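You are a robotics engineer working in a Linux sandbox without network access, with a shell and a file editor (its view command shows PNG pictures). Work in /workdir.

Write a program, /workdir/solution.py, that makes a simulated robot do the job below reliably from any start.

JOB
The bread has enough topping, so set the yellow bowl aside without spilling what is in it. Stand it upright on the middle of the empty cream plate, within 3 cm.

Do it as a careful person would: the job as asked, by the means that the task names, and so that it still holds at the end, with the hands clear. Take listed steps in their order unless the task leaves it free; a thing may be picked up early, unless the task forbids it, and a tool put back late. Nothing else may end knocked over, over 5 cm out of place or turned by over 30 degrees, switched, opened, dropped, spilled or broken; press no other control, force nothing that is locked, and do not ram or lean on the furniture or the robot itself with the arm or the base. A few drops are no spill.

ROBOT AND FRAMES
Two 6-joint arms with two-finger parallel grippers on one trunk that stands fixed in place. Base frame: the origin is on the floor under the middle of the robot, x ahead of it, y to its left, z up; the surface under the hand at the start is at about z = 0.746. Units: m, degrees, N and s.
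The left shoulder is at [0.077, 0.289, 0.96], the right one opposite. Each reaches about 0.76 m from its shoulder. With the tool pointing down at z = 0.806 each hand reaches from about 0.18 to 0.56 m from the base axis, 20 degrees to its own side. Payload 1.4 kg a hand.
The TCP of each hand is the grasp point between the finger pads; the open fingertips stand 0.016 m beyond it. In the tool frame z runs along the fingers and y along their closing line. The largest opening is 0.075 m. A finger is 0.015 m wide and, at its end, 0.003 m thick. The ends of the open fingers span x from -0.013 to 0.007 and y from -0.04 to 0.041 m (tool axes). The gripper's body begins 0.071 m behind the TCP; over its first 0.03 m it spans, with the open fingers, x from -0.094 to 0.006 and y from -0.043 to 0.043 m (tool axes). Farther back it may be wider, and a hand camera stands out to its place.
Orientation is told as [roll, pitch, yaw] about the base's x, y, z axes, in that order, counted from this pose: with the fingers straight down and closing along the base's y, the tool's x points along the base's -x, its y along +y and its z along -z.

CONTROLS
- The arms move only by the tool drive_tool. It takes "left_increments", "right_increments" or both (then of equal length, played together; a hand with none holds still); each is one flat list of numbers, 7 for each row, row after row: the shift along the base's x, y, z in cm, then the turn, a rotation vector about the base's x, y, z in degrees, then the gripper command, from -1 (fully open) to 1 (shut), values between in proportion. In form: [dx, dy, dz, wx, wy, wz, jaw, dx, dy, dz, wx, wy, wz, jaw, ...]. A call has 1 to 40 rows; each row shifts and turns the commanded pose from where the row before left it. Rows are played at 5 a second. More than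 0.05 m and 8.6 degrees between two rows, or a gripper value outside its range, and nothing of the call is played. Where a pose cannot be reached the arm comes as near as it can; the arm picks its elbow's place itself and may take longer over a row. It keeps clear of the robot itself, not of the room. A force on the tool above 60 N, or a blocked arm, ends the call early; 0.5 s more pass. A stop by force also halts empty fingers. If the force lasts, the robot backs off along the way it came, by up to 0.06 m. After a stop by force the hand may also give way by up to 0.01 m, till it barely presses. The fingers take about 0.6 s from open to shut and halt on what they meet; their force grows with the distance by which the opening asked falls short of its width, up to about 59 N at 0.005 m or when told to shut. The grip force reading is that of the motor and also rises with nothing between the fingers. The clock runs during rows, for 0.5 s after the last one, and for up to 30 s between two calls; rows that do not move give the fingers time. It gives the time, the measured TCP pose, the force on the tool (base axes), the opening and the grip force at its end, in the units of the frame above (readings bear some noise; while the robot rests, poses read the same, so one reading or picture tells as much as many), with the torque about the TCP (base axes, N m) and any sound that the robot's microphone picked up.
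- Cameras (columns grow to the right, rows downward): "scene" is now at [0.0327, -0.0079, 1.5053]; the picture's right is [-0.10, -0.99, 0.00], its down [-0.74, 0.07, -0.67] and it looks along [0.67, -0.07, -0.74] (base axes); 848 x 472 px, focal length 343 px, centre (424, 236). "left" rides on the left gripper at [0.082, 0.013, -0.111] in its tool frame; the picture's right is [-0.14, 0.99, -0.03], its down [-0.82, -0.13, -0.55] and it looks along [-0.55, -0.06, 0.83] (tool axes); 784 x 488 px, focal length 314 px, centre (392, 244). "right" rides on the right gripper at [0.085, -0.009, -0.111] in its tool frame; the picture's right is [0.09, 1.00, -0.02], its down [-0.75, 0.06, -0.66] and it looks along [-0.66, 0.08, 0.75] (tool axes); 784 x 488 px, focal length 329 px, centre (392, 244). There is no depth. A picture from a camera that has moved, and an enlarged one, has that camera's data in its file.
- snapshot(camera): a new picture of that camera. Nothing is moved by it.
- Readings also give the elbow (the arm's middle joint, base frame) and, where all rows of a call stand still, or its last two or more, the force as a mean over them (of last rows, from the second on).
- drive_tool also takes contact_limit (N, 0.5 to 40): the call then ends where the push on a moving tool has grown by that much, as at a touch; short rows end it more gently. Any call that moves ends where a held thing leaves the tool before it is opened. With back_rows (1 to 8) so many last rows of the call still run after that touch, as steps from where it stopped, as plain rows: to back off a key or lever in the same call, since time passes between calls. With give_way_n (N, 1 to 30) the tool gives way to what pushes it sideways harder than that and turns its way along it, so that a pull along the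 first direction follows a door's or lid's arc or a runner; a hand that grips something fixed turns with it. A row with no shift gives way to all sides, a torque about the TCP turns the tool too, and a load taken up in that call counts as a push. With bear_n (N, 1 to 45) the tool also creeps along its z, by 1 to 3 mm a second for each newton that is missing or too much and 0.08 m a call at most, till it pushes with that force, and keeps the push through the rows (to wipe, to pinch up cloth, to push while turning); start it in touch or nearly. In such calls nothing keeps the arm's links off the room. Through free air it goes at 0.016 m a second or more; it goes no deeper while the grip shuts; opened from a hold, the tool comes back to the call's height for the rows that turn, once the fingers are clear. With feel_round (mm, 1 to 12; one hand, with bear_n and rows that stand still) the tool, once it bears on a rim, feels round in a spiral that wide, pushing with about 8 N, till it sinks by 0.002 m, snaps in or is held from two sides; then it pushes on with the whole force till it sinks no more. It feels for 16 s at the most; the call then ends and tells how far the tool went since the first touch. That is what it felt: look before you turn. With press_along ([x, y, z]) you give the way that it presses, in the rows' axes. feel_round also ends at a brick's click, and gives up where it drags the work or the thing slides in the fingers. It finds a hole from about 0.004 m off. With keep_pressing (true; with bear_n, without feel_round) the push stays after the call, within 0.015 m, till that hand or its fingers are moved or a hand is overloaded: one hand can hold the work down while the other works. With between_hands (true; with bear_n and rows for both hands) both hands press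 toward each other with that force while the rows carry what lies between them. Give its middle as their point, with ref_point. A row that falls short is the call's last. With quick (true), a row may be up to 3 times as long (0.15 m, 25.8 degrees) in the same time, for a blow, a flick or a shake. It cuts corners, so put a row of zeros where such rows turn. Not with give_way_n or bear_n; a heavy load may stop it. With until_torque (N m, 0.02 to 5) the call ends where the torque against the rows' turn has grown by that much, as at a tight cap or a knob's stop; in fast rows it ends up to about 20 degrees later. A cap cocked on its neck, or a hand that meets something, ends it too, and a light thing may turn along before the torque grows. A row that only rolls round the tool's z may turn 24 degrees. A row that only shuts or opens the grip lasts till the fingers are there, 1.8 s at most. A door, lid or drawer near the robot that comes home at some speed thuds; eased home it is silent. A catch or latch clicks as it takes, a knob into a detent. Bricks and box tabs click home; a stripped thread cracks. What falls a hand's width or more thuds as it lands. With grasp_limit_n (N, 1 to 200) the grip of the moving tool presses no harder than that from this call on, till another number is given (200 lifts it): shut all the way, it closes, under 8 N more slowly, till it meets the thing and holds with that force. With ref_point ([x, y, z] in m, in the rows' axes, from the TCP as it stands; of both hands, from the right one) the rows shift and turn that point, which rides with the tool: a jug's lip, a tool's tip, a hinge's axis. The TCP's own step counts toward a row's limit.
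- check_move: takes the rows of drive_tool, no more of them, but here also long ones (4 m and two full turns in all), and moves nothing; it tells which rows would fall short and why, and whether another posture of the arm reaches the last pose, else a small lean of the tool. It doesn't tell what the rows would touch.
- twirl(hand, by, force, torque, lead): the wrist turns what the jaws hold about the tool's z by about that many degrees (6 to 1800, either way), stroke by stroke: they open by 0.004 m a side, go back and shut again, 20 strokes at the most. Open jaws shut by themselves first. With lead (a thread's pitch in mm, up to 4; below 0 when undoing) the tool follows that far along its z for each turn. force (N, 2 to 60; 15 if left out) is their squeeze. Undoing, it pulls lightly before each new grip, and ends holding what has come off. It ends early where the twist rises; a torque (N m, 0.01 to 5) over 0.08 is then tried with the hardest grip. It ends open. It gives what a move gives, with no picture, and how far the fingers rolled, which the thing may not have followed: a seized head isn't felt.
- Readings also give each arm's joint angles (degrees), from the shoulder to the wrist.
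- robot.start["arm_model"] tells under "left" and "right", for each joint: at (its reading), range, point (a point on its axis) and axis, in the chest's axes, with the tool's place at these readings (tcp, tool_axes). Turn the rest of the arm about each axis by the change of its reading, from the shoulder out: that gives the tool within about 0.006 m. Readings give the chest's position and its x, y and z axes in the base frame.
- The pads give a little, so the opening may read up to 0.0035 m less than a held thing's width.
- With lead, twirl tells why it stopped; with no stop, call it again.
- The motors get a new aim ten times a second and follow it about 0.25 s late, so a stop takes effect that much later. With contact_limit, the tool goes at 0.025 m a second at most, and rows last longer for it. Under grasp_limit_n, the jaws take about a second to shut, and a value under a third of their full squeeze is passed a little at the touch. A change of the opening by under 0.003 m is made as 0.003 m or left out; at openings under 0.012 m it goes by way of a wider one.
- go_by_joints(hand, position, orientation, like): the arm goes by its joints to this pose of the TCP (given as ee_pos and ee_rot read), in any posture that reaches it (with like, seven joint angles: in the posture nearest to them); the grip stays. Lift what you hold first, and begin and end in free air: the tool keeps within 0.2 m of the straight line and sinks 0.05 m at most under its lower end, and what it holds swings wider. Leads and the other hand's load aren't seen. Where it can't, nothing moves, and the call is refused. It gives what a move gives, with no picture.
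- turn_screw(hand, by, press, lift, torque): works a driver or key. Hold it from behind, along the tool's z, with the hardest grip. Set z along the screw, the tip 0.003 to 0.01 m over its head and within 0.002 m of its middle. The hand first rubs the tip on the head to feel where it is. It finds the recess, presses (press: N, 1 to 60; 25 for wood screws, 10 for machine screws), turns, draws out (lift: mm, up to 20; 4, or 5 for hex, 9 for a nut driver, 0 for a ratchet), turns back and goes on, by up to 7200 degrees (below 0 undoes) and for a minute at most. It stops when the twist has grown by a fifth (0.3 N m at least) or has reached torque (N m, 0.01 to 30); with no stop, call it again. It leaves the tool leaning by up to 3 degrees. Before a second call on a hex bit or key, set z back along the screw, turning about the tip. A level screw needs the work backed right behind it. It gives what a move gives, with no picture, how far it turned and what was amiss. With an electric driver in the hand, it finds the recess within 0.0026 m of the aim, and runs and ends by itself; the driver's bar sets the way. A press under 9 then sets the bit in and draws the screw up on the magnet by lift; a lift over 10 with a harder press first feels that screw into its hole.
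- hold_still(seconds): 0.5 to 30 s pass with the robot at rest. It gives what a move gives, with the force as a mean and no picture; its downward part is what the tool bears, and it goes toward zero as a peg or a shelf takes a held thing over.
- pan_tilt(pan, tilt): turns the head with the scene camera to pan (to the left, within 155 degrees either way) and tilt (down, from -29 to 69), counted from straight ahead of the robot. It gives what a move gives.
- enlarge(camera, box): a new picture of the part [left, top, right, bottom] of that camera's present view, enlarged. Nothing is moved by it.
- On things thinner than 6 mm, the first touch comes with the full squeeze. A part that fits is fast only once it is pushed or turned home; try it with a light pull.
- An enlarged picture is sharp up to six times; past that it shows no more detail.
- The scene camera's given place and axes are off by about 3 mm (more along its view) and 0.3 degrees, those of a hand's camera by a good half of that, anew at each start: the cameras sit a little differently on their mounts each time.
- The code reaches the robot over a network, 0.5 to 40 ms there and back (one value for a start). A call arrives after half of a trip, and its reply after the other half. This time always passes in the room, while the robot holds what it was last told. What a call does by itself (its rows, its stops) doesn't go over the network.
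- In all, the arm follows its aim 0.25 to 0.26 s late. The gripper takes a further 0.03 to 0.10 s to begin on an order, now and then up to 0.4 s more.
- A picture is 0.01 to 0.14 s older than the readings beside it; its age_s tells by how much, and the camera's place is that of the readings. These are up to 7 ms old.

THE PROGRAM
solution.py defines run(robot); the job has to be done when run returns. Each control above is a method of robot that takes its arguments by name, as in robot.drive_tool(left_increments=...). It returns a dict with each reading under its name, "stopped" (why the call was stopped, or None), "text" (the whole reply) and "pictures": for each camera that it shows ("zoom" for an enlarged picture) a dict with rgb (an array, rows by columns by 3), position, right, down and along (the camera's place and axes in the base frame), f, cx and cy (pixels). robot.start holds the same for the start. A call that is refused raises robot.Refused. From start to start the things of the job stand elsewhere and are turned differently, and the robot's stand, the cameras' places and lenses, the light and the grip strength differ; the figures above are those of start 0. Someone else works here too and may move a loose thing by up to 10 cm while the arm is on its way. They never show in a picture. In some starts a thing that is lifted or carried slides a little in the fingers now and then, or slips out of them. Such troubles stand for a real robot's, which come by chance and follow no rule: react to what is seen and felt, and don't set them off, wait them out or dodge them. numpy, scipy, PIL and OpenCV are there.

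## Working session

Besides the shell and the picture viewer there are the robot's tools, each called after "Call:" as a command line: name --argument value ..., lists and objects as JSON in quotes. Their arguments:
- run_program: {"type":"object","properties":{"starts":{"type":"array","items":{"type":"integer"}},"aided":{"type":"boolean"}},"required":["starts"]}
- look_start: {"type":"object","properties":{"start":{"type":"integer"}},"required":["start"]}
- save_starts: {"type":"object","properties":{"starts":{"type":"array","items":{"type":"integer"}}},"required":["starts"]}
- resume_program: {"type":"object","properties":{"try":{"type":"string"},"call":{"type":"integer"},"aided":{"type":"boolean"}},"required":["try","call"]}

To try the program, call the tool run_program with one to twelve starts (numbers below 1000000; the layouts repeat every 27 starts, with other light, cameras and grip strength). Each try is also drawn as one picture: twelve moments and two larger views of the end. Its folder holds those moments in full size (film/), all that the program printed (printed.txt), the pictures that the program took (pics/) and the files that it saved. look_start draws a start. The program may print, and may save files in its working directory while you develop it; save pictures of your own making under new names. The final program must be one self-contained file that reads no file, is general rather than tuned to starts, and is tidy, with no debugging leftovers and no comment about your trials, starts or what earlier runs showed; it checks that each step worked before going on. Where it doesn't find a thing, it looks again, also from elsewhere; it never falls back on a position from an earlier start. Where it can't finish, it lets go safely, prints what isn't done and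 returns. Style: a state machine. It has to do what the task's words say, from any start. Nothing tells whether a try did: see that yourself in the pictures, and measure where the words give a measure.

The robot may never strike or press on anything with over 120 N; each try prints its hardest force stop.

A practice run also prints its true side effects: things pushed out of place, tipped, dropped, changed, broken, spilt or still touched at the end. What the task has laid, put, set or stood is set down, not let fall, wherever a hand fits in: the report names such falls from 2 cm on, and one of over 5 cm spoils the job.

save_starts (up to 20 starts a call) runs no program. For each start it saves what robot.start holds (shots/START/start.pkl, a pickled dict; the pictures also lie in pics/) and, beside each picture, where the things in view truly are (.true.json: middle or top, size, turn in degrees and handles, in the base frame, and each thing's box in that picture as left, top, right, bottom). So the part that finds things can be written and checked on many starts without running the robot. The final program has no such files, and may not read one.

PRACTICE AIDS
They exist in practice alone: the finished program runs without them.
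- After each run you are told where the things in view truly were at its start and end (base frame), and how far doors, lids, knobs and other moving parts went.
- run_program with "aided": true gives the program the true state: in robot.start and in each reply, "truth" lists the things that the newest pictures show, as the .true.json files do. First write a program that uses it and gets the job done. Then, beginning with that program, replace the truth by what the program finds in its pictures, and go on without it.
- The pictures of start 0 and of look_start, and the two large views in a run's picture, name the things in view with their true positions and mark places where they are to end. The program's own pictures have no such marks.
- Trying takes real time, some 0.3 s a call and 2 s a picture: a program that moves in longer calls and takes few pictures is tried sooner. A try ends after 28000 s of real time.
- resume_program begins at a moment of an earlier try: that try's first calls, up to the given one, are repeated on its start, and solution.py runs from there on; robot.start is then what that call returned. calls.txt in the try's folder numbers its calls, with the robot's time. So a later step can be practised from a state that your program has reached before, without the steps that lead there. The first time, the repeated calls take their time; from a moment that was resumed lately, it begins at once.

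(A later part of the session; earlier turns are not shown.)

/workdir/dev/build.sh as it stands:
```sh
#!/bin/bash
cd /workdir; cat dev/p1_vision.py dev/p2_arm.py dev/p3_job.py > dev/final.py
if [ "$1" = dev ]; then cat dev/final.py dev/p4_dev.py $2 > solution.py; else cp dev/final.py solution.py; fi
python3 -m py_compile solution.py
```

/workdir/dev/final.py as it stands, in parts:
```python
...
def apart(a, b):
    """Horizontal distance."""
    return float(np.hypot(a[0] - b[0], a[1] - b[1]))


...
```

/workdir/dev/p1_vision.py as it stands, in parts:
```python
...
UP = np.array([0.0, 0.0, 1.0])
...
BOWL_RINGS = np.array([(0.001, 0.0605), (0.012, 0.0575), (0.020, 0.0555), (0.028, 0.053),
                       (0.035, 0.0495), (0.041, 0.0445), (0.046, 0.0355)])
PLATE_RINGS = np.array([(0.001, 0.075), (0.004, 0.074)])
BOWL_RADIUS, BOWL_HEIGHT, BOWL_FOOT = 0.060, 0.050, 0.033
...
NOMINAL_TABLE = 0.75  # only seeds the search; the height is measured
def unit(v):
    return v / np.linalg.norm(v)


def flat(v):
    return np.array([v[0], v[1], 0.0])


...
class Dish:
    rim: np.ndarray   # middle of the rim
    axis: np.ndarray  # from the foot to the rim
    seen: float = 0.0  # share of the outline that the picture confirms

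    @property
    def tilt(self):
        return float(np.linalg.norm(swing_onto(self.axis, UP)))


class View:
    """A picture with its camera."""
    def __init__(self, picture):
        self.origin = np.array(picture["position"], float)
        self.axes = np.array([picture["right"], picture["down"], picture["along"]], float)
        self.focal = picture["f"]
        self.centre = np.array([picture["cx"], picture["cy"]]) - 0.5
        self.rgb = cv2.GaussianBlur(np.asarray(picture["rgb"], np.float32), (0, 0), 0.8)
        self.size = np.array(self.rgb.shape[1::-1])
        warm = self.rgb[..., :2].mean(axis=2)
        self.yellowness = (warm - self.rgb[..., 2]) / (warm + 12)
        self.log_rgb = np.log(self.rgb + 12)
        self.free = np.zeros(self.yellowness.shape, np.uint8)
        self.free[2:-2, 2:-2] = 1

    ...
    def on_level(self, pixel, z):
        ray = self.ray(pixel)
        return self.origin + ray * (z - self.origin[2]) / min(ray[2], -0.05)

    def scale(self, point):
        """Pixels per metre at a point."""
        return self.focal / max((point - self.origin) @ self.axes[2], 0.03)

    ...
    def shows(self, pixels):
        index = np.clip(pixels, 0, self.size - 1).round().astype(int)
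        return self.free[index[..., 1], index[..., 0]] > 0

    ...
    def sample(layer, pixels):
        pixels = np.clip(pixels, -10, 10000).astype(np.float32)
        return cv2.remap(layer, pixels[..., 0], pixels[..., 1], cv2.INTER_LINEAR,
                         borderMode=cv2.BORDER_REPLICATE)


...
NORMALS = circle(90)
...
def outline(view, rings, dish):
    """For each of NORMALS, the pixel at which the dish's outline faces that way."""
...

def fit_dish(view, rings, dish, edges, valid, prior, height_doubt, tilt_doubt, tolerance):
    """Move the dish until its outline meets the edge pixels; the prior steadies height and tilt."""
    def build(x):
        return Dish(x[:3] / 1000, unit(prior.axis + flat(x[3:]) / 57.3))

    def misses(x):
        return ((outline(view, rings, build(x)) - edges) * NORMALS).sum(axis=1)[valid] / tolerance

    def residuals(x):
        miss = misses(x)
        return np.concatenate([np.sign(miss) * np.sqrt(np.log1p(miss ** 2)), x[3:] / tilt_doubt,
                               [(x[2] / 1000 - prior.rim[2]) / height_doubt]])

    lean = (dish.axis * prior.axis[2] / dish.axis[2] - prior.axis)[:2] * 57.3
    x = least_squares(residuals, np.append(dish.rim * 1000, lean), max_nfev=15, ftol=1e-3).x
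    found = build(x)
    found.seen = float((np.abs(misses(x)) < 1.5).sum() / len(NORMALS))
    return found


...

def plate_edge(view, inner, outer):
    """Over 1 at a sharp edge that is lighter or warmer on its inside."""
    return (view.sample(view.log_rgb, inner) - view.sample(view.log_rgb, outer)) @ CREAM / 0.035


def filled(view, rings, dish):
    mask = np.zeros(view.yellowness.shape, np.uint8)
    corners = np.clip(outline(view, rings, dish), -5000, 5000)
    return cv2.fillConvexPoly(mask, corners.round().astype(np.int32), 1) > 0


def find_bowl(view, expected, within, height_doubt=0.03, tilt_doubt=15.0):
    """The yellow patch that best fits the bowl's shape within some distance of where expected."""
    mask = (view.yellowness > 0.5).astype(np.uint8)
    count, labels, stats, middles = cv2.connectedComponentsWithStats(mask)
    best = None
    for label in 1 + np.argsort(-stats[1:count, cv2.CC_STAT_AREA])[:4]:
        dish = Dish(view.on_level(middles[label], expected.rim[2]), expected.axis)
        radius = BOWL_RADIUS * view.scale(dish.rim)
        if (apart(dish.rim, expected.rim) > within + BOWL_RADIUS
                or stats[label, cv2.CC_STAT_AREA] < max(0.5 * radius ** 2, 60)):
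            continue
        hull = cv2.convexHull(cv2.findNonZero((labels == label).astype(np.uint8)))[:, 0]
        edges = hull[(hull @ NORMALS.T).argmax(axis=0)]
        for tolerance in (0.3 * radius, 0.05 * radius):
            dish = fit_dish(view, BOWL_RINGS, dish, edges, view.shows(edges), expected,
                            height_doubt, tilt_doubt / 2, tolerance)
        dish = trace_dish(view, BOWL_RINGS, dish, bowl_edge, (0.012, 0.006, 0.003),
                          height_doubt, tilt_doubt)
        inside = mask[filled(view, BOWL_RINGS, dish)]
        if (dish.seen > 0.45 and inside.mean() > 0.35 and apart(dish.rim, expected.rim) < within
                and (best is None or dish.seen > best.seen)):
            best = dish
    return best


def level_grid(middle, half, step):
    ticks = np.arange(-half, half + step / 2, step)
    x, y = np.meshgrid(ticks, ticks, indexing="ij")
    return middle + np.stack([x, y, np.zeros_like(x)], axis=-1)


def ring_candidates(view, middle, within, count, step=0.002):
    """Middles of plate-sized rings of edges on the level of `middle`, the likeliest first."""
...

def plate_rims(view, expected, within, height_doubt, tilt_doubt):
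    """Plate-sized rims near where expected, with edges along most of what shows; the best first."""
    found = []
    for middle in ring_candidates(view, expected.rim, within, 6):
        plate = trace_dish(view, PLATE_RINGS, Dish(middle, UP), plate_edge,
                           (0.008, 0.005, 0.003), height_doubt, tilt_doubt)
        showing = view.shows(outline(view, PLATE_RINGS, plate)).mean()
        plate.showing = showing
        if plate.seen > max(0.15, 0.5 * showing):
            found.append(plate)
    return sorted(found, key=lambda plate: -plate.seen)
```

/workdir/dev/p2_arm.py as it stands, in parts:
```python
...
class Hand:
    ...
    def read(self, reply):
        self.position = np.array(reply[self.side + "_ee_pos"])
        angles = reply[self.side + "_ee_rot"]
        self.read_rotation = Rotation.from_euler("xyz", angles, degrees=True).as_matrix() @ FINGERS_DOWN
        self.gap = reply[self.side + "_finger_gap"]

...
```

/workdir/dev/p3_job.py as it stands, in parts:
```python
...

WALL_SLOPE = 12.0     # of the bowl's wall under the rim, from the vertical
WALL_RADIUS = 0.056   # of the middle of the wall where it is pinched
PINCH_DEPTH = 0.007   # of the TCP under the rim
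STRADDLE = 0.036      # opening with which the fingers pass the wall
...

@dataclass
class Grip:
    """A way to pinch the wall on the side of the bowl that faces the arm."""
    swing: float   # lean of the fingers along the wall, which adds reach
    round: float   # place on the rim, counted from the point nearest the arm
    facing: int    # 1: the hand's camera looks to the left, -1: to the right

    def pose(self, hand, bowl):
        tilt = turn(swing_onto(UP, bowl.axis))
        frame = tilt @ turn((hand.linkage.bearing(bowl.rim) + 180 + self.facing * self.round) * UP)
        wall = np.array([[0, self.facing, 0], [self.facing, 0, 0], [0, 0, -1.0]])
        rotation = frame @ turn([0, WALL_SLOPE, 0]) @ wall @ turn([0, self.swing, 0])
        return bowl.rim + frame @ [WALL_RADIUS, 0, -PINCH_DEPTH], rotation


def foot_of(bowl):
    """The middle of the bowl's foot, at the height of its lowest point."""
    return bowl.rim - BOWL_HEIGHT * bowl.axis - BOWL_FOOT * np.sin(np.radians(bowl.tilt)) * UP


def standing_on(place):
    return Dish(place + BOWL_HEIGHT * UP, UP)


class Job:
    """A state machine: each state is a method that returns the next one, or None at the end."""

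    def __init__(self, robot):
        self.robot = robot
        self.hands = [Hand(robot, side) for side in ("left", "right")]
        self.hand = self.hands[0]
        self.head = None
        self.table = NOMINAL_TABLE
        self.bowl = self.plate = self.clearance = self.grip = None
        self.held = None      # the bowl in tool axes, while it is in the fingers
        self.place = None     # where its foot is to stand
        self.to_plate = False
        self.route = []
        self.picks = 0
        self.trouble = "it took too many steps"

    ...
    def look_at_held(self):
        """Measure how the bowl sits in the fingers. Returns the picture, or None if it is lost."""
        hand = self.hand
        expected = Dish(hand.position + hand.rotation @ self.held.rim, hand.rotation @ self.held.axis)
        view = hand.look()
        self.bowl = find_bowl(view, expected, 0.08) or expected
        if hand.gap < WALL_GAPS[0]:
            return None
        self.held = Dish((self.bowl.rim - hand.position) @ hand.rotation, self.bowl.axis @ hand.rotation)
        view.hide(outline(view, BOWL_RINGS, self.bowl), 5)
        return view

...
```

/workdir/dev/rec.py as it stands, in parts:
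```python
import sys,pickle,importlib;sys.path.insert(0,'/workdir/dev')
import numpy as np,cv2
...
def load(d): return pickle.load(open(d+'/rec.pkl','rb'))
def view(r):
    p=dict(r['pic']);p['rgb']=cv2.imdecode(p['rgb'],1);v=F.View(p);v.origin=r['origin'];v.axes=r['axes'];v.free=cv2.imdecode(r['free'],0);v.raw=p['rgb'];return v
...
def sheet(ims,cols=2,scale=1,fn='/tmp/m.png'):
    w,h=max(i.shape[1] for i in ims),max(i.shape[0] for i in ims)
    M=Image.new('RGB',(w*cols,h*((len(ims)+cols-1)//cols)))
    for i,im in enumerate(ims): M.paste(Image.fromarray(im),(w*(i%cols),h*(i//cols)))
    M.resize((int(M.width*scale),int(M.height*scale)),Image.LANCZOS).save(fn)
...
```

View /tmp/m.png

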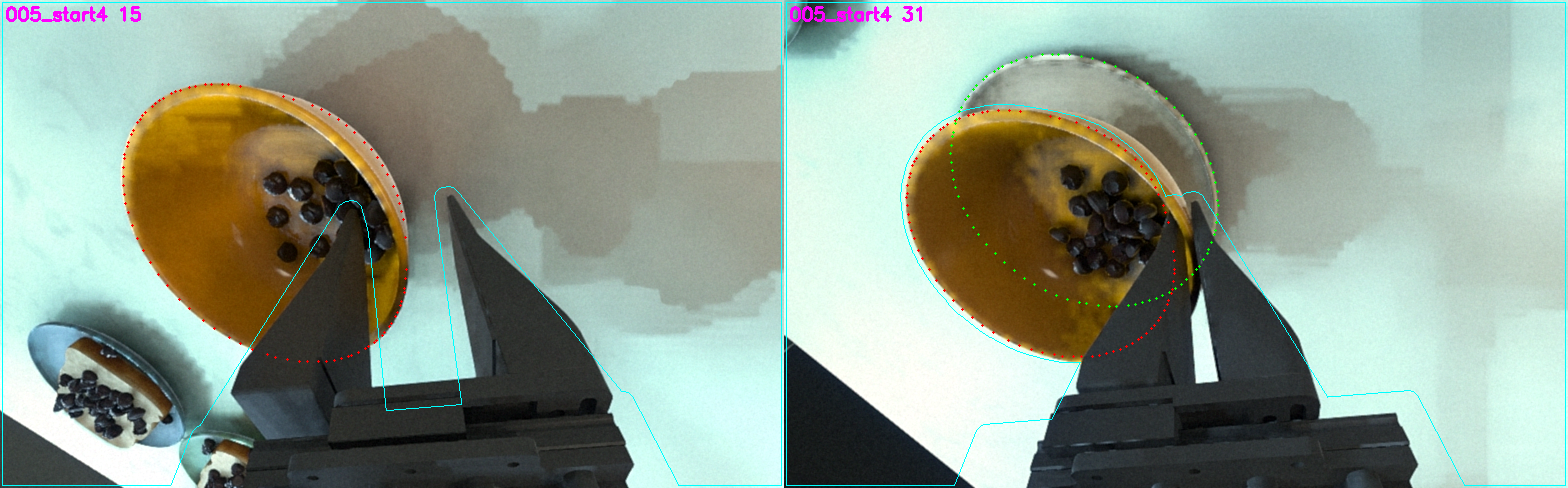

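Call:
run_program --starts '[0,3,7]' --aided true

```text
start 0: the program ran to its end; ended at 56 s after 43 calls; force stops 0; side effects: none; picture: runs/006_start0/film.png
truly, at the start (base frame, m): yellow bowl middle [0.645, -0.184, 0.771], turned 133.0 degrees; plate middle [0.603, 0.014, 0.756], turned -97.0 degrees; chocolate chip middle [0.651, -0.15, 0.769], turned -162.0 degrees; chocolate chip middle [0.652, -0.16, 0.765], turned -70.0 degrees; chocolate chip middle [0.65, -0.202, 0.755], turned 133.0 degrees
truly, at the end (base frame, m): yellow bowl middle [0.603, 0.021, 0.781], turned 158.0 degrees; plate middle [0.603, 0.014, 0.756], turned -97.0 degrees
The bowl stands 20.1 cm from the plate's middle.
The bowl stands 0.8 cm from the plate's middle.
Done: the bowl stands upright on the middle of the plate.

start 3: the program ran to its end; ended at 309 s after 192 calls; force stops 0; side effects: none; picture: runs/006_start3/film.png
truly, at the start (base frame, m): yellow bowl middle [0.564, -0.134, 0.777], turned -151.0 degrees; plate middle [0.622, 0.206, 0.761], turned -67.0 degrees; chocolate chip middle [0.569, -0.112, 0.762], turned -86.0 degrees
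truly, at the end (base frame, m): yellow bowl middle [0.62, 0.198, 0.787], turned -82.0 degrees; plate middle [0.624, 0.206, 0.761], turned -68.0 degrees
The bowl stands 34.4 cm from the plate's middle.
The bowl is not where it was.
The bowl stands 34.5 cm from the plate's middle.
The fingers did not get a clean hold of the wall.
The bowl stands 33.3 cm from the plate's middle.
The bowl is not where it was.
The bowl stands 33.3 cm from the plate's middle.
The fingers did not get a clean hold of the wall.
The bowl stands 31.8 cm from the plate's middle.
The bowl is not where it was.
The bowl stands 31.8 cm from the plate's middle.
The bowl is not where it was.
The bowl stands 32.1 cm from the plate's middle.
The fingers did not get a clean hold of the wall.
The bowl stands 31.5 cm from the plate's middle.
The bowl stands 0.8 cm from the plate's middle.
Done: the bowl stands upright on the middle of the plate.

start 7: the program ran to its end; ended at 194 s after 162 calls; force stops 0; side effects: none; picture: runs/006_start7/film.png
truly, at the start (base frame, m): yellow bowl middle [0.524, -0.278, 0.773], turned -135.0 degrees; plate middle [0.638, 0.091, 0.758], turned 76.0 degrees; chocolate chip middle [0.537, -0.29, 0.758], turned 166.0 degrees; chocolate chip middle [0.512, -0.251, 0.758], turned -95.0 degrees; chocolate chip middle [0.523, -0.255, 0.758], turned -70.0 degrees
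truly, at the end (base frame, m): yellow bowl middle [0.63, 0.091, 0.784], turned -54.0 degrees; plate middle [0.636, 0.091, 0.758], turned 76.0 degrees; pink bowl middle [0.608, 0.584, 0.773], turned -76.0 degrees
The bowl stands 38.6 cm from the plate's middle.
The bowl stands 22.9 cm from the plate's middle.
The bowl stands 2.7 cm from the plate's middle.
The bowl stands 2.3 cm from the plate's middle.
The bowl stands 0.7 cm from the plate's middle.
Done: the bowl stands upright on the middle of the plate.
```

```bash
cd /workdir; ls runs/005_start4/pics/*.png | xargs -n1 basename | tr '\n' ' '; python3 -c "
import sys;sys.path.insert(0,'dev')
from rec import *
R=load('runs/005_start4')
ims=[cv2.resize(view([r for r in R if r['n']==n][0]).raw[90:315,:600],None,fx=2,fy=2,interpolation=cv2.INTER_CUBIC) for n in (4,50)]
sheet(ims,1)"; echo; head -48 runs/006_start3/log.txt | cut -c1-130 | tail -38; grep -E "SKEW|PLAN |HELD" runs/006_start0/log.txt;  grep -E "SKEW|PLAN " runs/006_start7/log.txt
```

```text
000_left.png 000_right.png 000_scene.png 005_scene.png 006_zoom.png 007_zoom.png 011_left.png 015_left.png 018_left.png 026_left.png 029_left.png 031_left.png 033_left.png 036_left.png 037_left.png 039_left.png 054_left.png 059_scene.png 060_zoom.png 062_scene.png 063_zoom.png 065_scene.png 066_zoom.png 068_scene.png 069_zoom.png 070_zoom.png 
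      plate_rims [620, 204, 775] t0.6 s0.92/1.00 ; [621, 204, 773] t0.8 s0.92/1.00
PLAN
   PLAN left Grip(swing=25, round=20, facing=1) place [620, 204, 765] True table 0.7552
APPROACH
  #7 18.4 l n40 p [477, -94, 885] lag [-20, 46, 12] F [-12, 7, -1] gap 0.0359 0.0 q [52, 51, 66, 92] 
  #8 20.8 l n9 p [497, -138, 880] lag [0, 1, 7] F [-7, 5, 1] gap 0.0359 0.1 q [34, 55, 68, 105] 
  #9 snapshot left |  bowl [564, -134, 777] t0 y-151.0 | plate [622, 206, 761] t0 y-67.0
      find_bowl [565, -140, 806] t1.7 s0.78
  #10 22.8 l n7 p [512, -119, 843] lag [-1, -1, 3] F [2, -1, 1] gap 0.0359 0.1 q [41, 48, 67, 104] 
  #11 snapshot left |  bowl [564, -134, 777] t0 y-151.0 | plate [622, 206, 761] t0 y-67.0
      find_bowl [569, -135, 808] t0.2 s0.78
  #12 24.6 l n6 p [518, -118, 812] lag [1, -3, 10] F [2, -1, 2] gap 0.0359 0.1 q [46, 40, 66, 104] 
  #13 25.8 l n3 p [517, -116, 800] lag [2, -2, 9] F [1, -2, 1] gap 0.0359 0.2 q [48, 37, 66, 104] 
  #14 snapshot left |  bowl [564, -134, 778] t2 y-151.0 | plate [622, 206, 761] t0 y-67.0
      find_bowl [578, -143, 803] t3.2 s0.52
   SKEW [-0.3 -1.6  0.4] table 0.7552
WITHDRAW
  #15 snapshot left |  bowl [564, -134, 778] t2 y-151.0 | plate [622, 206, 761] t0 y-67.0
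      find_bowl [580, -145, 802] t3.9 s0.57
  #16 27.3 l n3 p [526, -121, 813] lag [1, -1, 6] F [-13, 7, 1] gap 0.0359 0.2 q [37, 45, 66, 104] 
  #17 29.8 l n10 p [524, -120, 868] lag [-2, 0, -12] F [6, -4, -2] gap 0.0359 0.1 q [39, 47, 66, 104] 
SURVEY
  #18 38.4 l n40 p [267, 424, 972] lag [17, -36, -8] F [2, -1, 0] gap 0.0359 0.1 q [103, 76, 87, -28] 
  #19 40.3 l n7 p [250, 458, 977] lag [0, -2, -3] F [-1, -2, -2] gap 0.0359 0.2 q [101, 77, 90, -34] 
  #20 snapshot scene |  bowl [564, -135, 777] t0 y-152.0 | plate [622, 206, 761] t0 y-67.0
      find_bowl [607, -148, 747] t0.9 s0.89
  #21 enlarge scene |  bowl [564, -135, 777] t0 y-152.0 | plate [622, 206, 761] t0 y-67.0
      find_bowl [562, -136, 805] t0.2 s0.98
      plate_rims [623, 207, 767] t3.1 s0.78/1.00
  #22 enlarge scene |  bowl [564, -135, 777] t0 y-152.0 | plate [622, 206, 761] t0 y-67.0
      plate_rims [620, 204, 775] t0.7 s0.92/1.00 ; [619, 204, 775] t0.7 s0.92/1.00 ; [620, 204, 775] t0.7 s0.92/1.00
PLAN
   PLAN left Grip(swing=25, round=20, facing=1) place [620, 204, 765] True table 0.7552
APPROACH
  #23 49.7 l n40 p [478, -95, 886] lag [-19, 45, 14] F [5, -3, 0] gap 0.0359 0.0 q [52, 51, 64, 92] 
  #24 52.1 l n9 p [496, -139, 880] lag [0, 1, 7] F [-7, 5, -1] gap 0.0359 0.2 q [38, 52, 66, 106] 
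  #25 snapshot left |  bowl [564, -135, 777] t0 y-152.0 | plate [622, 206, 761] t0 y-67.0
      find_bowl [565, -138, 807] t0.4 s0.73
   PLAN right Grip(swing=18, round=15, facing=1) place [600, 15, 762] True table 0.7522
   SKEW [-0.3 -1.7  0.3] table 0.75
   HELD [-6, -54, -3] [ 0.25 -0.16 -0.96] depth 9.9
   HELD [-6, -54, -3] [ 0.24 -0.16 -0.96] depth 10.4
   HELD [-6, -54, -2] [ 0.26 -0.15 -0.95] depth 8.5
   HELD [-6, -54, -2] [ 0.26 -0.16 -0.95] depth 8.5
   HELD [-6, -54, -2] [ 0.26 -0.16 -0.95] depth 8.6
   HELD [-7, -54, -2] [ 0.26 -0.16 -0.95] depth 8.9
   PLAN right Grip(swing=10, round=5, facing=1) place [475, -90, 752] False table 0.7522
   SKEW [-1.7  1.6 -0.6] table 0.7461
   PLAN left Grip(swing=10, round=5, facing=1) place [632, 93, 756] True table 0.7461
   SKEW [ 1.8 -0.1  0.3] table 0.7468
   PLAN left Grip(swing=10, round=5, facing=1) place [630, 93, 757] True table 0.7468
   SKEW [2.7 0.2 0.5] table 0.7468
   PLAN left Grip(swing=18, round=15, facing=1) place [631, 92, 757] True table 0.7468
   SKEW [2.3 0.4 0.3] table 0.7468
```

View /tmp/m.png

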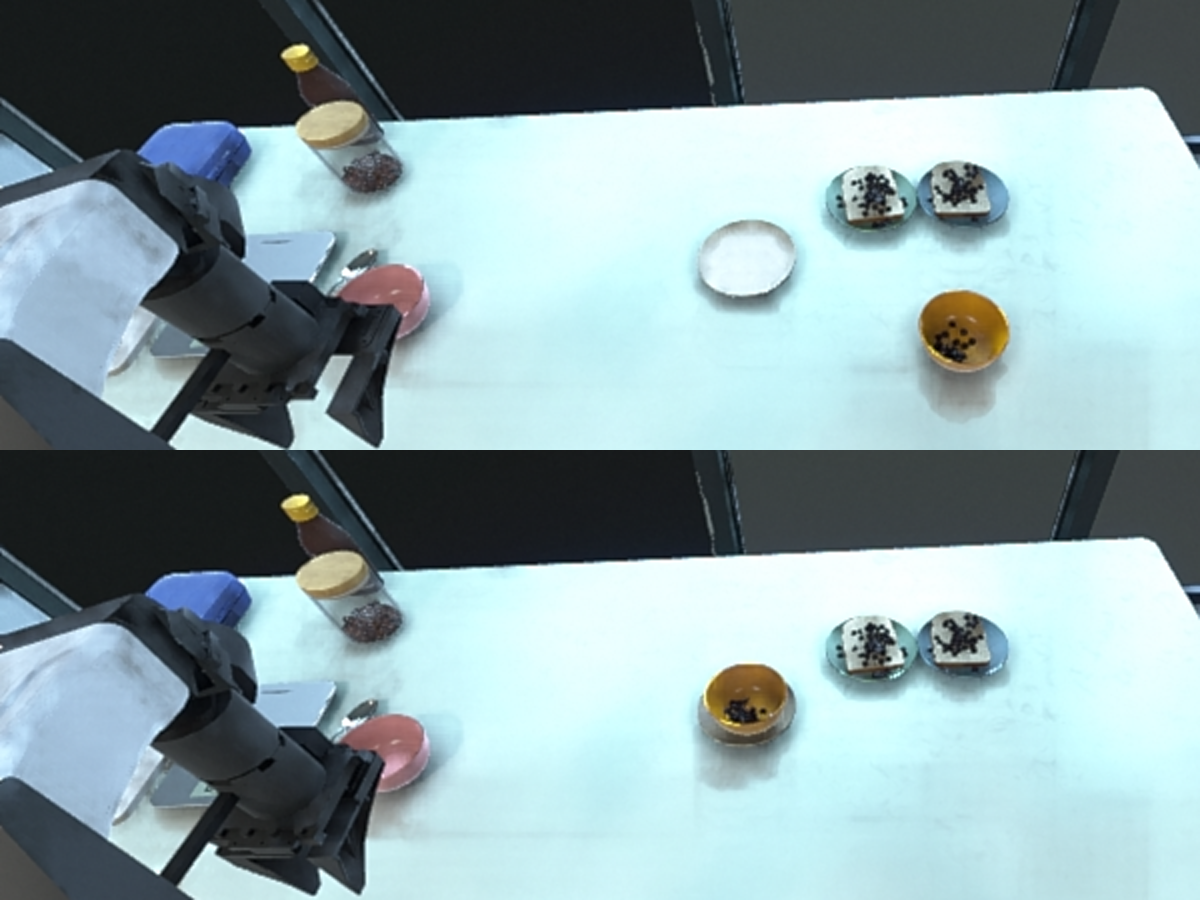

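```bash
cd /workdir; python3 - <<'EOF'
import sys;sys.path.insert(0,'dev')
from rec import *
for d in ('005_start4','006_start0','006_start3','006_start7'):
    R=load('runs/'+d);z0=R[0]['truth']['yellow bowl']['centre'][2];print(d)
    o=[]
    for r in R:
        if r['fn']=='find_bowl' and r['state'] in('pinch','carry','lower') and 'yellow bowl' in r['truth']:
            t=r['truth']['yellow bowl'];c=np.array(t['centre'])
            o.append(f"{r['state'][0]}{r['n']}: up{(c[2]-z0)*1000:.0f} t{t['tilt']} r{F.apart(c,r['tcp'])*1000:.0f} d{(c[2]+.025-r['tcp'][2])*1000:.0f} g{r['gap']*1000:.1f}")
    print('  ',' | '.join(o))
EOF
python3 dev/rec.py 006_start3:14 006_start7:$(python3 -c "
import pickle
R=pickle.load(open('/workdir/runs/006_start7/rec.pkl','rb'));print([r['n'] for r in R if r['state']=='align'][0])")
```

```text
005_start4
   p22: up6 t7 r60 d10 g4.7 | c24: up49 t4 r60 d7 g4.7 | c26: up35 t4 r56 d1 g4.7 | c28: up31 t3 r57 d2 g4.7 | c30: up32 t1 r56 d4 g4.7 | l33: up35 t4 r57 d4 g4.7
006_start0
   p18: up2 t5 r57 d7 g6.3 | c20: up28 t1 r56 d2 g6.3 | c22: up40 t1 r55 d4 g6.3 | c24: up40 t0 r55 d2 g6.3 | l27: up20 t0 r55 d1 g6.3
006_start3
   p35: up4 t9 r54 d7 g9.4 | p78: up2 t4 r54 d3 g9.7 | p129: up5 t10 r53 d8 g8.6 | p158: up7 t7 r58 d-4 g4.3 | c161: up38 t4 r54 d-8 g4.3 | c163: up31 t2 r54 d-10 g4.3 | c165: up34 t2 r53 d-9 g4.3 | c167: up35 t2 r53 d-8 g4.3 | l170: up33 t3 r54 d-5 g4.3
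006_start7
   p18: up3 t5 r60 d13 g6.2 | c20: up31 t5 r58 d6 g5.9 | c22: up38 t3 r59 d8 g5.9 | c24: up42 t3 r59 d9 g5.7 | l26: up9 t2 r59 d8 g5.7 | p55: up2 t3 r54 d11 g6.2 | c58: up51 t10 r53 d5 g5.9 | c60: up57 t11 r53 d10 g5.7 | c62: up53 t7 r54 d17 g5.7 | l65: up33 t6 r54 d16 g5.7 | p97: up12 t3 r53 d11 g5.7 | c100: up48 t7 r52 d8 g5.6 | c102: up52 t9 r52 d8 g5.6 | l105: up31 t4 r53 d9 g5.6 | p136: up12 t3 r53 d10 g5.9 | c138: up35 t1 r53 d6 g5.9 | c140: up45 t1 r53 d6 g5.9 | l143: up29 t1 r53 d7 g5.9
```

View /tmp/m.png

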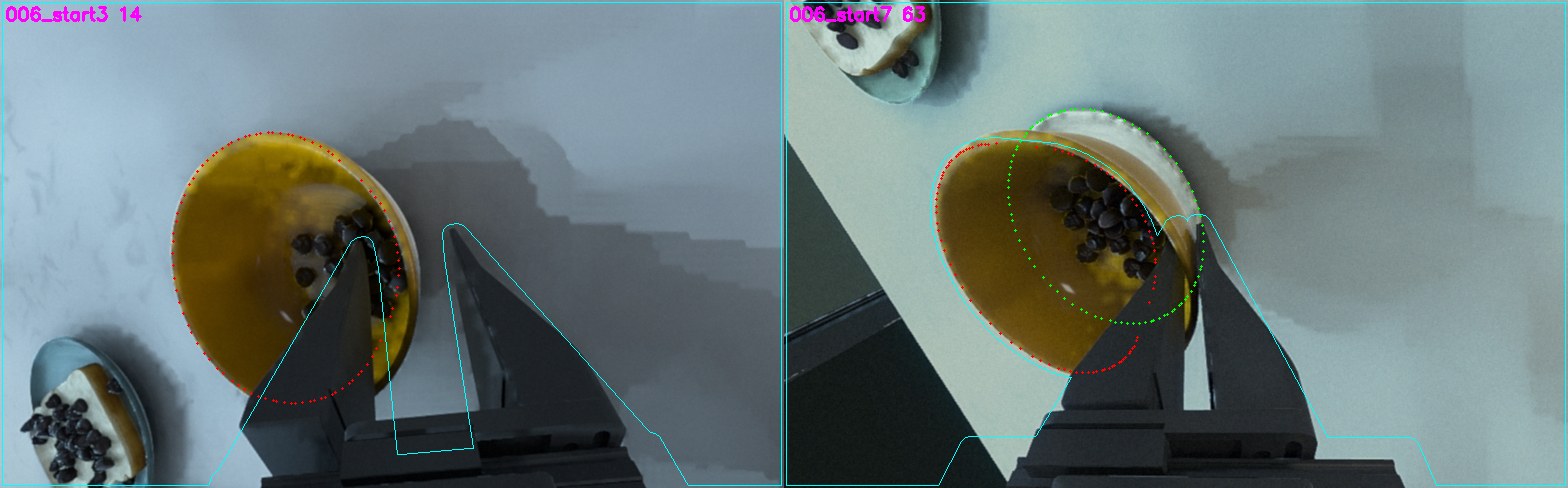

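```bash
cd /workdir; python3 - <<'EOF'
s=open('dev/p1_vision.py').read()
a=s.index('def fit_dish');b=s.index('def plate_edge')
s=s[:a]+'''@dataclass
class Fit:
    """Fits a dish's outline to a picture. What is known beforehand steadies height and tilt."""
    view: View
    rings: np.ndarray
    prior: Dish
    height_doubt: float
    tilt_doubt: float
    pinched_at: np.ndarray = None  # a point that lies in the wall

    def to_edges(self, dish, edges, valid, tolerance):
        def build(x):
            return Dish(x[:3] / 1000, unit(self.prior.axis + np.radians(flat(x[3:]))))

        def misses(trial):
            # Where the outer wall shows, an edge is either the rim's or the wall's.
            rim, wall = (((outline(self.view, rings, trial) - edges) * NORMALS).sum(axis=1)
                         for rings in (self.rings[:1], self.rings))
            return np.where(np.abs(rim) < np.abs(wall), rim, wall)[valid] / tolerance

        def residuals(x):
            trial = build(x)
            miss = misses(trial)
            known = [*(x[3:] / self.tilt_doubt), (trial.rim[2] - self.prior.rim[2]) / self.height_doubt]
            if self.pinched_at is not None:
                radius = np.linalg.norm(np.cross(self.pinched_at - trial.rim, trial.axis))
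                known.append((radius - WALL_RADIUS) / 0.001)
            return np.append(np.sign(miss) * np.sqrt(np.log1p(miss ** 2)), known)

        lean = np.degrees(dish.axis * self.prior.axis[2] / dish.axis[2] - self.prior.axis)[:2]
        found = build(least_squares(residuals, np.append(dish.rim * 1000, lean), max_nfev=15, ftol=1e-3).x)
        found.seen = float((np.abs(misses(found)) < 1.5).sum() / len(NORMALS))
        found.showing = float(self.view.shows(outline(self.view, self.rings, found)).mean())
        return found

    def trace(self, dish, edge_strength, reach, wanted=True):
        """Seek the strongest edges within reach across the outline, and fit to them."""
        view = self.view
        half = max(reach * view.scale(dish.rim), 2.5)
        offsets = np.arange(-half, half, 0.5)
        lines = outline(view, self.rings, dish)[:, None] + offsets[:, None] * NORMALS[:, None]
        inner, outer = lines - 1.5 * NORMALS[:, None], lines + 1.5 * NORMALS[:, None]
        strength = edge_strength(view, inner, outer) * view.shows(outer) * view.shows(inner)
        valid = (strength.max(axis=1) > 1) & wanted
        if valid.sum() < 10:
            return Dish(dish.rim, dish.axis)
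        edges = lines[np.arange(len(lines)), strength.argmax(axis=1)]
        return self.to_edges(dish, edges, valid, max(0.8, 0.2 * half))


def bowl_edge(view, inner, outer):
    """Over 1 at a sharp edge where yellow ends, unless it ends at the dark contents."""
    step = view.sample(view.log_rgb, inner) - view.sample(view.log_rgb, outer)
    within, beyond = 1.5 * inner - 0.5 * outer, 1.4 * outer - 0.4 * inner
    inside, outside = view.sample(view.yellowness, within), view.sample(view.yellowness, beyond)
    ending = np.clip((inside - outside) / 0.08, 0, 1) * np.clip((0.45 - outside) / 0.2, 0, 1)
    pale = view.sample(view.rgb, beyond).mean(axis=-1) > 0.3 * view.white
    return np.abs(step).max(axis=-1) * ending * pale / 0.10


'''+s[b:]
a=s.index('def find_bowl');b=s.index('def level_grid')
s=s[:a]+'''def bare_rim(view, bowl):
    """Which of NORMALS meet the rim itself, not the outer wall, which mirrors the table."""
    gap = outline(view, BOWL_RINGS, bowl) - outline(view, BOWL_RINGS[:1], bowl)
    return (gap * NORMALS).sum(axis=1) < 0.01


def find_bowl(view, expected, within, height_doubt=0.03, tilt_doubt=15.0, pinched_at=None):
    """The yellow patch that best fits the bowl's shape within some distance of where expected."""
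    yellow = (view.yellowness > 0.45).astype(np.uint8)
    _, labels, stats, middles = cv2.connectedComponentsWithStats(yellow)
    rough = Fit(view, BOWL_RINGS, expected, height_doubt, tilt_doubt / 3, pinched_at)
    fine = Fit(view, BOWL_RINGS, expected, height_doubt, tilt_doubt, pinched_at)
    found = []
    for label in 1 + np.argsort(-stats[1:, cv2.CC_STAT_AREA])[:4]:
        bowl = Dish(view.on_level(middles[label], expected.rim[2]), expected.axis)
        radius = BOWL_RADIUS * view.scale(bowl.rim)
        if (apart(bowl.rim, expected.rim) > within + BOWL_RADIUS
                or stats[label, cv2.CC_STAT_AREA] < max(0.5 * radius ** 2, 60)):
            continue
        hull = cv2.convexHull(cv2.findNonZero((labels == label).astype(np.uint8))).reshape(-1, 2)
        edges = hull[(hull @ NORMALS.T).argmax(axis=0)] + NORMALS
        bowl = rough.to_edges(bowl, edges, view.shows(edges), 0.3 * radius)
        bowl = rough.to_edges(bowl, edges, view.shows(edges) & bare_rim(view, bowl), 0.04 * radius)
        bowl = fine.trace(bowl, bowl_edge, 0.008, bare_rim(view, bowl))
        for reach in (0.005, 0.003):
            bowl = fine.trace(bowl, bowl_edge, reach)
        if (bowl.seen > 0.4 and apart(bowl.rim, expected.rim) < within
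                and yellow[filled(view, BOWL_RINGS, bowl)].mean() > 0.3):
            found.append(bowl)
    return max(found, key=lambda bowl: bowl.seen, default=None)


def find_heap(view, bowl):
    """The way from the bowl's middle to where its contents lie thickest."""
    dark = (view.rgb[..., 0] < 0.3 * view.white) & (view.yellowness < 0.5)
    dark &= filled(view, BOWL_RINGS[:1] * 0.92, bowl)
    density = cv2.GaussianBlur(dark.astype(np.float32), (0, 0), 0.007 * view.scale(bowl.rim))
    thickest = np.array(cv2.minMaxLoc(density)[3])
    return flat(view.on_level(thickest, bowl.rim[2] - 0.6 * BOWL_HEIGHT) - bowl.rim) * dark.any()


'''+s[b:]
s=s.replace('''    seen: float = 0.0  # share of the outline that the picture confirms
''','''    showing: float = 0.0  # share of the outline that nothing hides
    seen: float = 0.0     # share of the outline that edges confirm
''').replace("rim: np.ndarray   #","rim: np.ndarray       #").replace("axis: np.ndarray  #","axis: np.ndarray      #")
s=s.replace('''        self.log_rgb = np.log(self.rgb + 12)
''','''        self.log_rgb = np.log(self.rgb + 12)
        self.white = np.percentile(self.rgb[::4, ::4].mean(axis=2), 85)
''')
s=s.replace('''NOMINAL_TABLE''','''WALL_RADIUS, WALL_SLOPE = 0.056, 11.0  # just under the bowl's rim; the slope is from the vertical
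NOMINAL_TABLE''')
a=s.index('def plate_rims')
s=s[:a]+'''def plate_rims(view, expected, within, height_doubt, tilt_doubt):
    """Plate-sized rims near where expected, the best confirmed first."""
    fit = Fit(view, PLATE_RINGS, expected, height_doubt, tilt_doubt)
    found = []
    for middle in ring_candidates(view, expected.rim, within, 6):
        plate = Dish(middle, UP)
        for reach in (0.008, 0.005, 0.003):
            plate = fit.trace(plate, plate_edge, reach)
        if plate.seen > max(0.15, 0.5 * plate.showing):
            found.append(plate)
    return sorted(found, key=lambda plate: -plate.seen)
'''
open('dev/p1_vision.py','w').write(s)
s=open('dev/p3_job.py').read()
s=s.replace('''WALL_SLOPE = 12.0     # of the bowl's wall under the rim, from the vertical
WALL_RADIUS = 0.056   # of the middle of the wall where it is pinched
''','')
s=s.replace("find_bowl(view, expected, 0.08) or","find_bowl(view, expected, 0.08, 0.03, 15.0, hand.position) or")
open('dev/p3_job.py','w').write(s)
EOF
dev/build.sh dev; python3 - <<'EOF'
import sys;sys.path.insert(0,'/workdir/dev')
from rec import *
mm=lambda v:(np.asarray(v)*1000).round().astype(int).tolist()
for d in ('005_start4','006_start0','006_start3','006_start7'):
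    R=load('/workdir/runs/'+d);o=[]
    for r in R[:34]:
        if r['fn']=='find_bowl' and r['cam']!='scene' and 'yellow bowl' in r['truth']:
            t=r['truth']['yellow bowl'];c=np.array(t['centre']);held=r['gap']<0.012
            b=F.find_bowl(view(r),F.Dish(c+[0,0,.025],F.UP),0.1,0.03,15 if held else 3,r['tcp'] if held else None)
            o.append(f"{r['state'][0]}{r['n']}:"+('None' if b is None else f"{mm(b.rim-.025*b.axis-c)} t{b.tilt:.0f}/{t['tilt']} {b.seen:.2f}".replace(', ',',')))
    print(d,' | '.join(o))
for s in range(13):
    d=pickle.load(open(f'/workdir/data/look{s}.pkl','rb'))['yellow bowl'];t=[t for t in d['truth'] if t['name']=='yellow bowl'][0]
    v=F.View(d['pictures']['zoom']);c=np.array(t['centre'])+[0,0,.025];b=F.find_bowl(v,F.Dish(c,F.UP),0.1);h=F.find_heap(v,b)
    print(s,mm(b.rim-c),round(b.tilt,1),round((np.degrees(np.arctan2(h[1],h[0]))-t['yaw']+180)%360-180),mm(np.linalg.norm(h)),end=' ; ')
EOF
```

```text
005_start4 a9:[-4,1,-3] t2/0 0.74 | a12:[1,2,1] t2/0 0.88 | a15:[0,4,0] t0/0 0.80 | p22:[-2,3,1] t8/7 0.64 | c24:[-2,2,1] t5/4 0.66 | c26:[-1,2,2] t4/4 0.61 | c28:[-2,2,1] t3/3 0.63 | c30:[-1,1,0] t1/1 0.62 | a31:[-1,1,0] t1/1 0.61 | l33:[-1,0,0] t4/4 0.61 | w46:[-2,0,0] t0/0 0.80
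006_start0 a8:[2,-4,0] t1/0 0.80 | a11:[0,-3,4] t0/0 0.86 | a14:[0,-3,4] t0/0 0.80 | p18:[0,-2,4] t4/5 0.62 | c20:[2,-5,5] t2/1 0.66 | c22:[1,-2,4] t2/1 0.70 | c24:[1,-2,6] t1/0 0.70 | a25:[1,-2,6] t1/0 0.70 | l27:[2,-2,7] t1/0 0.69 | w37:[2,-3,7] t0/0 0.77
006_start3 a9:[1,-6,4] t2/0 0.79 | a11:[5,-1,6] t1/0 0.81 | a14:[6,-3,6] t2/2 0.77 | w15:[6,-3,6] t2/2 0.77 | a25:[1,-3,5] t0/0 0.78 | a28:[5,-1,6] t0/0 0.79 | a31:[5,-2,7] t0/0 0.77 | p35:[4,-2,7] t10/9 0.63 | w39:[5,-1,7] t2/2 0.74 | a49:[1,-2,5] t0/0 0.80 | a52:[5,0,5] t0/0 0.81 | a55:[6,-1,5] t0/0 0.78 | w56:[5,-1,5] t0/0 0.78 | a66:[0,-2,5] t1/0 0.81 | a68:[5,0,6] t0/0 0.81 | a72:[4,-4,5] t8/8 0.76 | p78:[2,-1,3] t4/4 0.66 | w82:[2,-1,3] t8/0 0.77
006_start7 a8:[3,0,-1] t2/0 0.82 | a11:[-2,-3,-2] t1/0 0.88 | a14:[-1,-4,-2] t0/0 0.84 | p18:[-2,-4,-2] t6/5 0.68 | c20:[-1,-6,-1] t5/5 0.69 | c22:[-2,-3,0] t3/3 0.69 | c24:[-2,-2,0] t3/3 0.66 | l26:[-1,-4,0] t2/2 0.67 | w36:[0,-3,-1] t0/0 0.82 | a45:[-1,5,-4] t2/0 0.78 | a48:[4,5,-1] t1/0 0.87 | a51:[5,4,-1] t0/0 0.79 | p55:[4,4,-1] t4/3 0.62 | c58:[4,5,0] t10/10 0.60 | c60:[4,4,-2] t11/11 0.58 | c62:[4,4,-5] t7/7 0.62 | a63:[4,4,-5] t7/7 0.62 | l65:[2,2,-4] t6/6 0.53 | w78:[3,2,-4] t2/0 0.59 | a87:[0,1,-3] t2/0 0.77 | a90:[4,4,-2] t1/0 0.81
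0 [-2, 0, 4] 0.6 -44 25 ; 1 [-1, -2, 4] 0.6 -57 25 ; 2 [-2, -4, 0] 0.8 -58 26 ; 3 [1, -2, 1] 1.0 -35 21 ; 4 [-1, -1, 3] 0.4 -41 26 ; 5 [2, -1, 2] 0.9 -33 24 ; 6 [-4, -3, 3] 0.3 -35 26 ; 7 [-4, 2, 4] 0.2 -51 24 ; 8 [-4, 6, 4] 0.4 -52 21 ; 9 [-7, -2, 3] 0.3 -40 27 ; 10 [8, 5, -9] 0.5 -29 22 ; 11 [5, 5, -5] 1.3 -60 23 ; 12 [4, 3, -5] 0.4 -45 18 ; 
```

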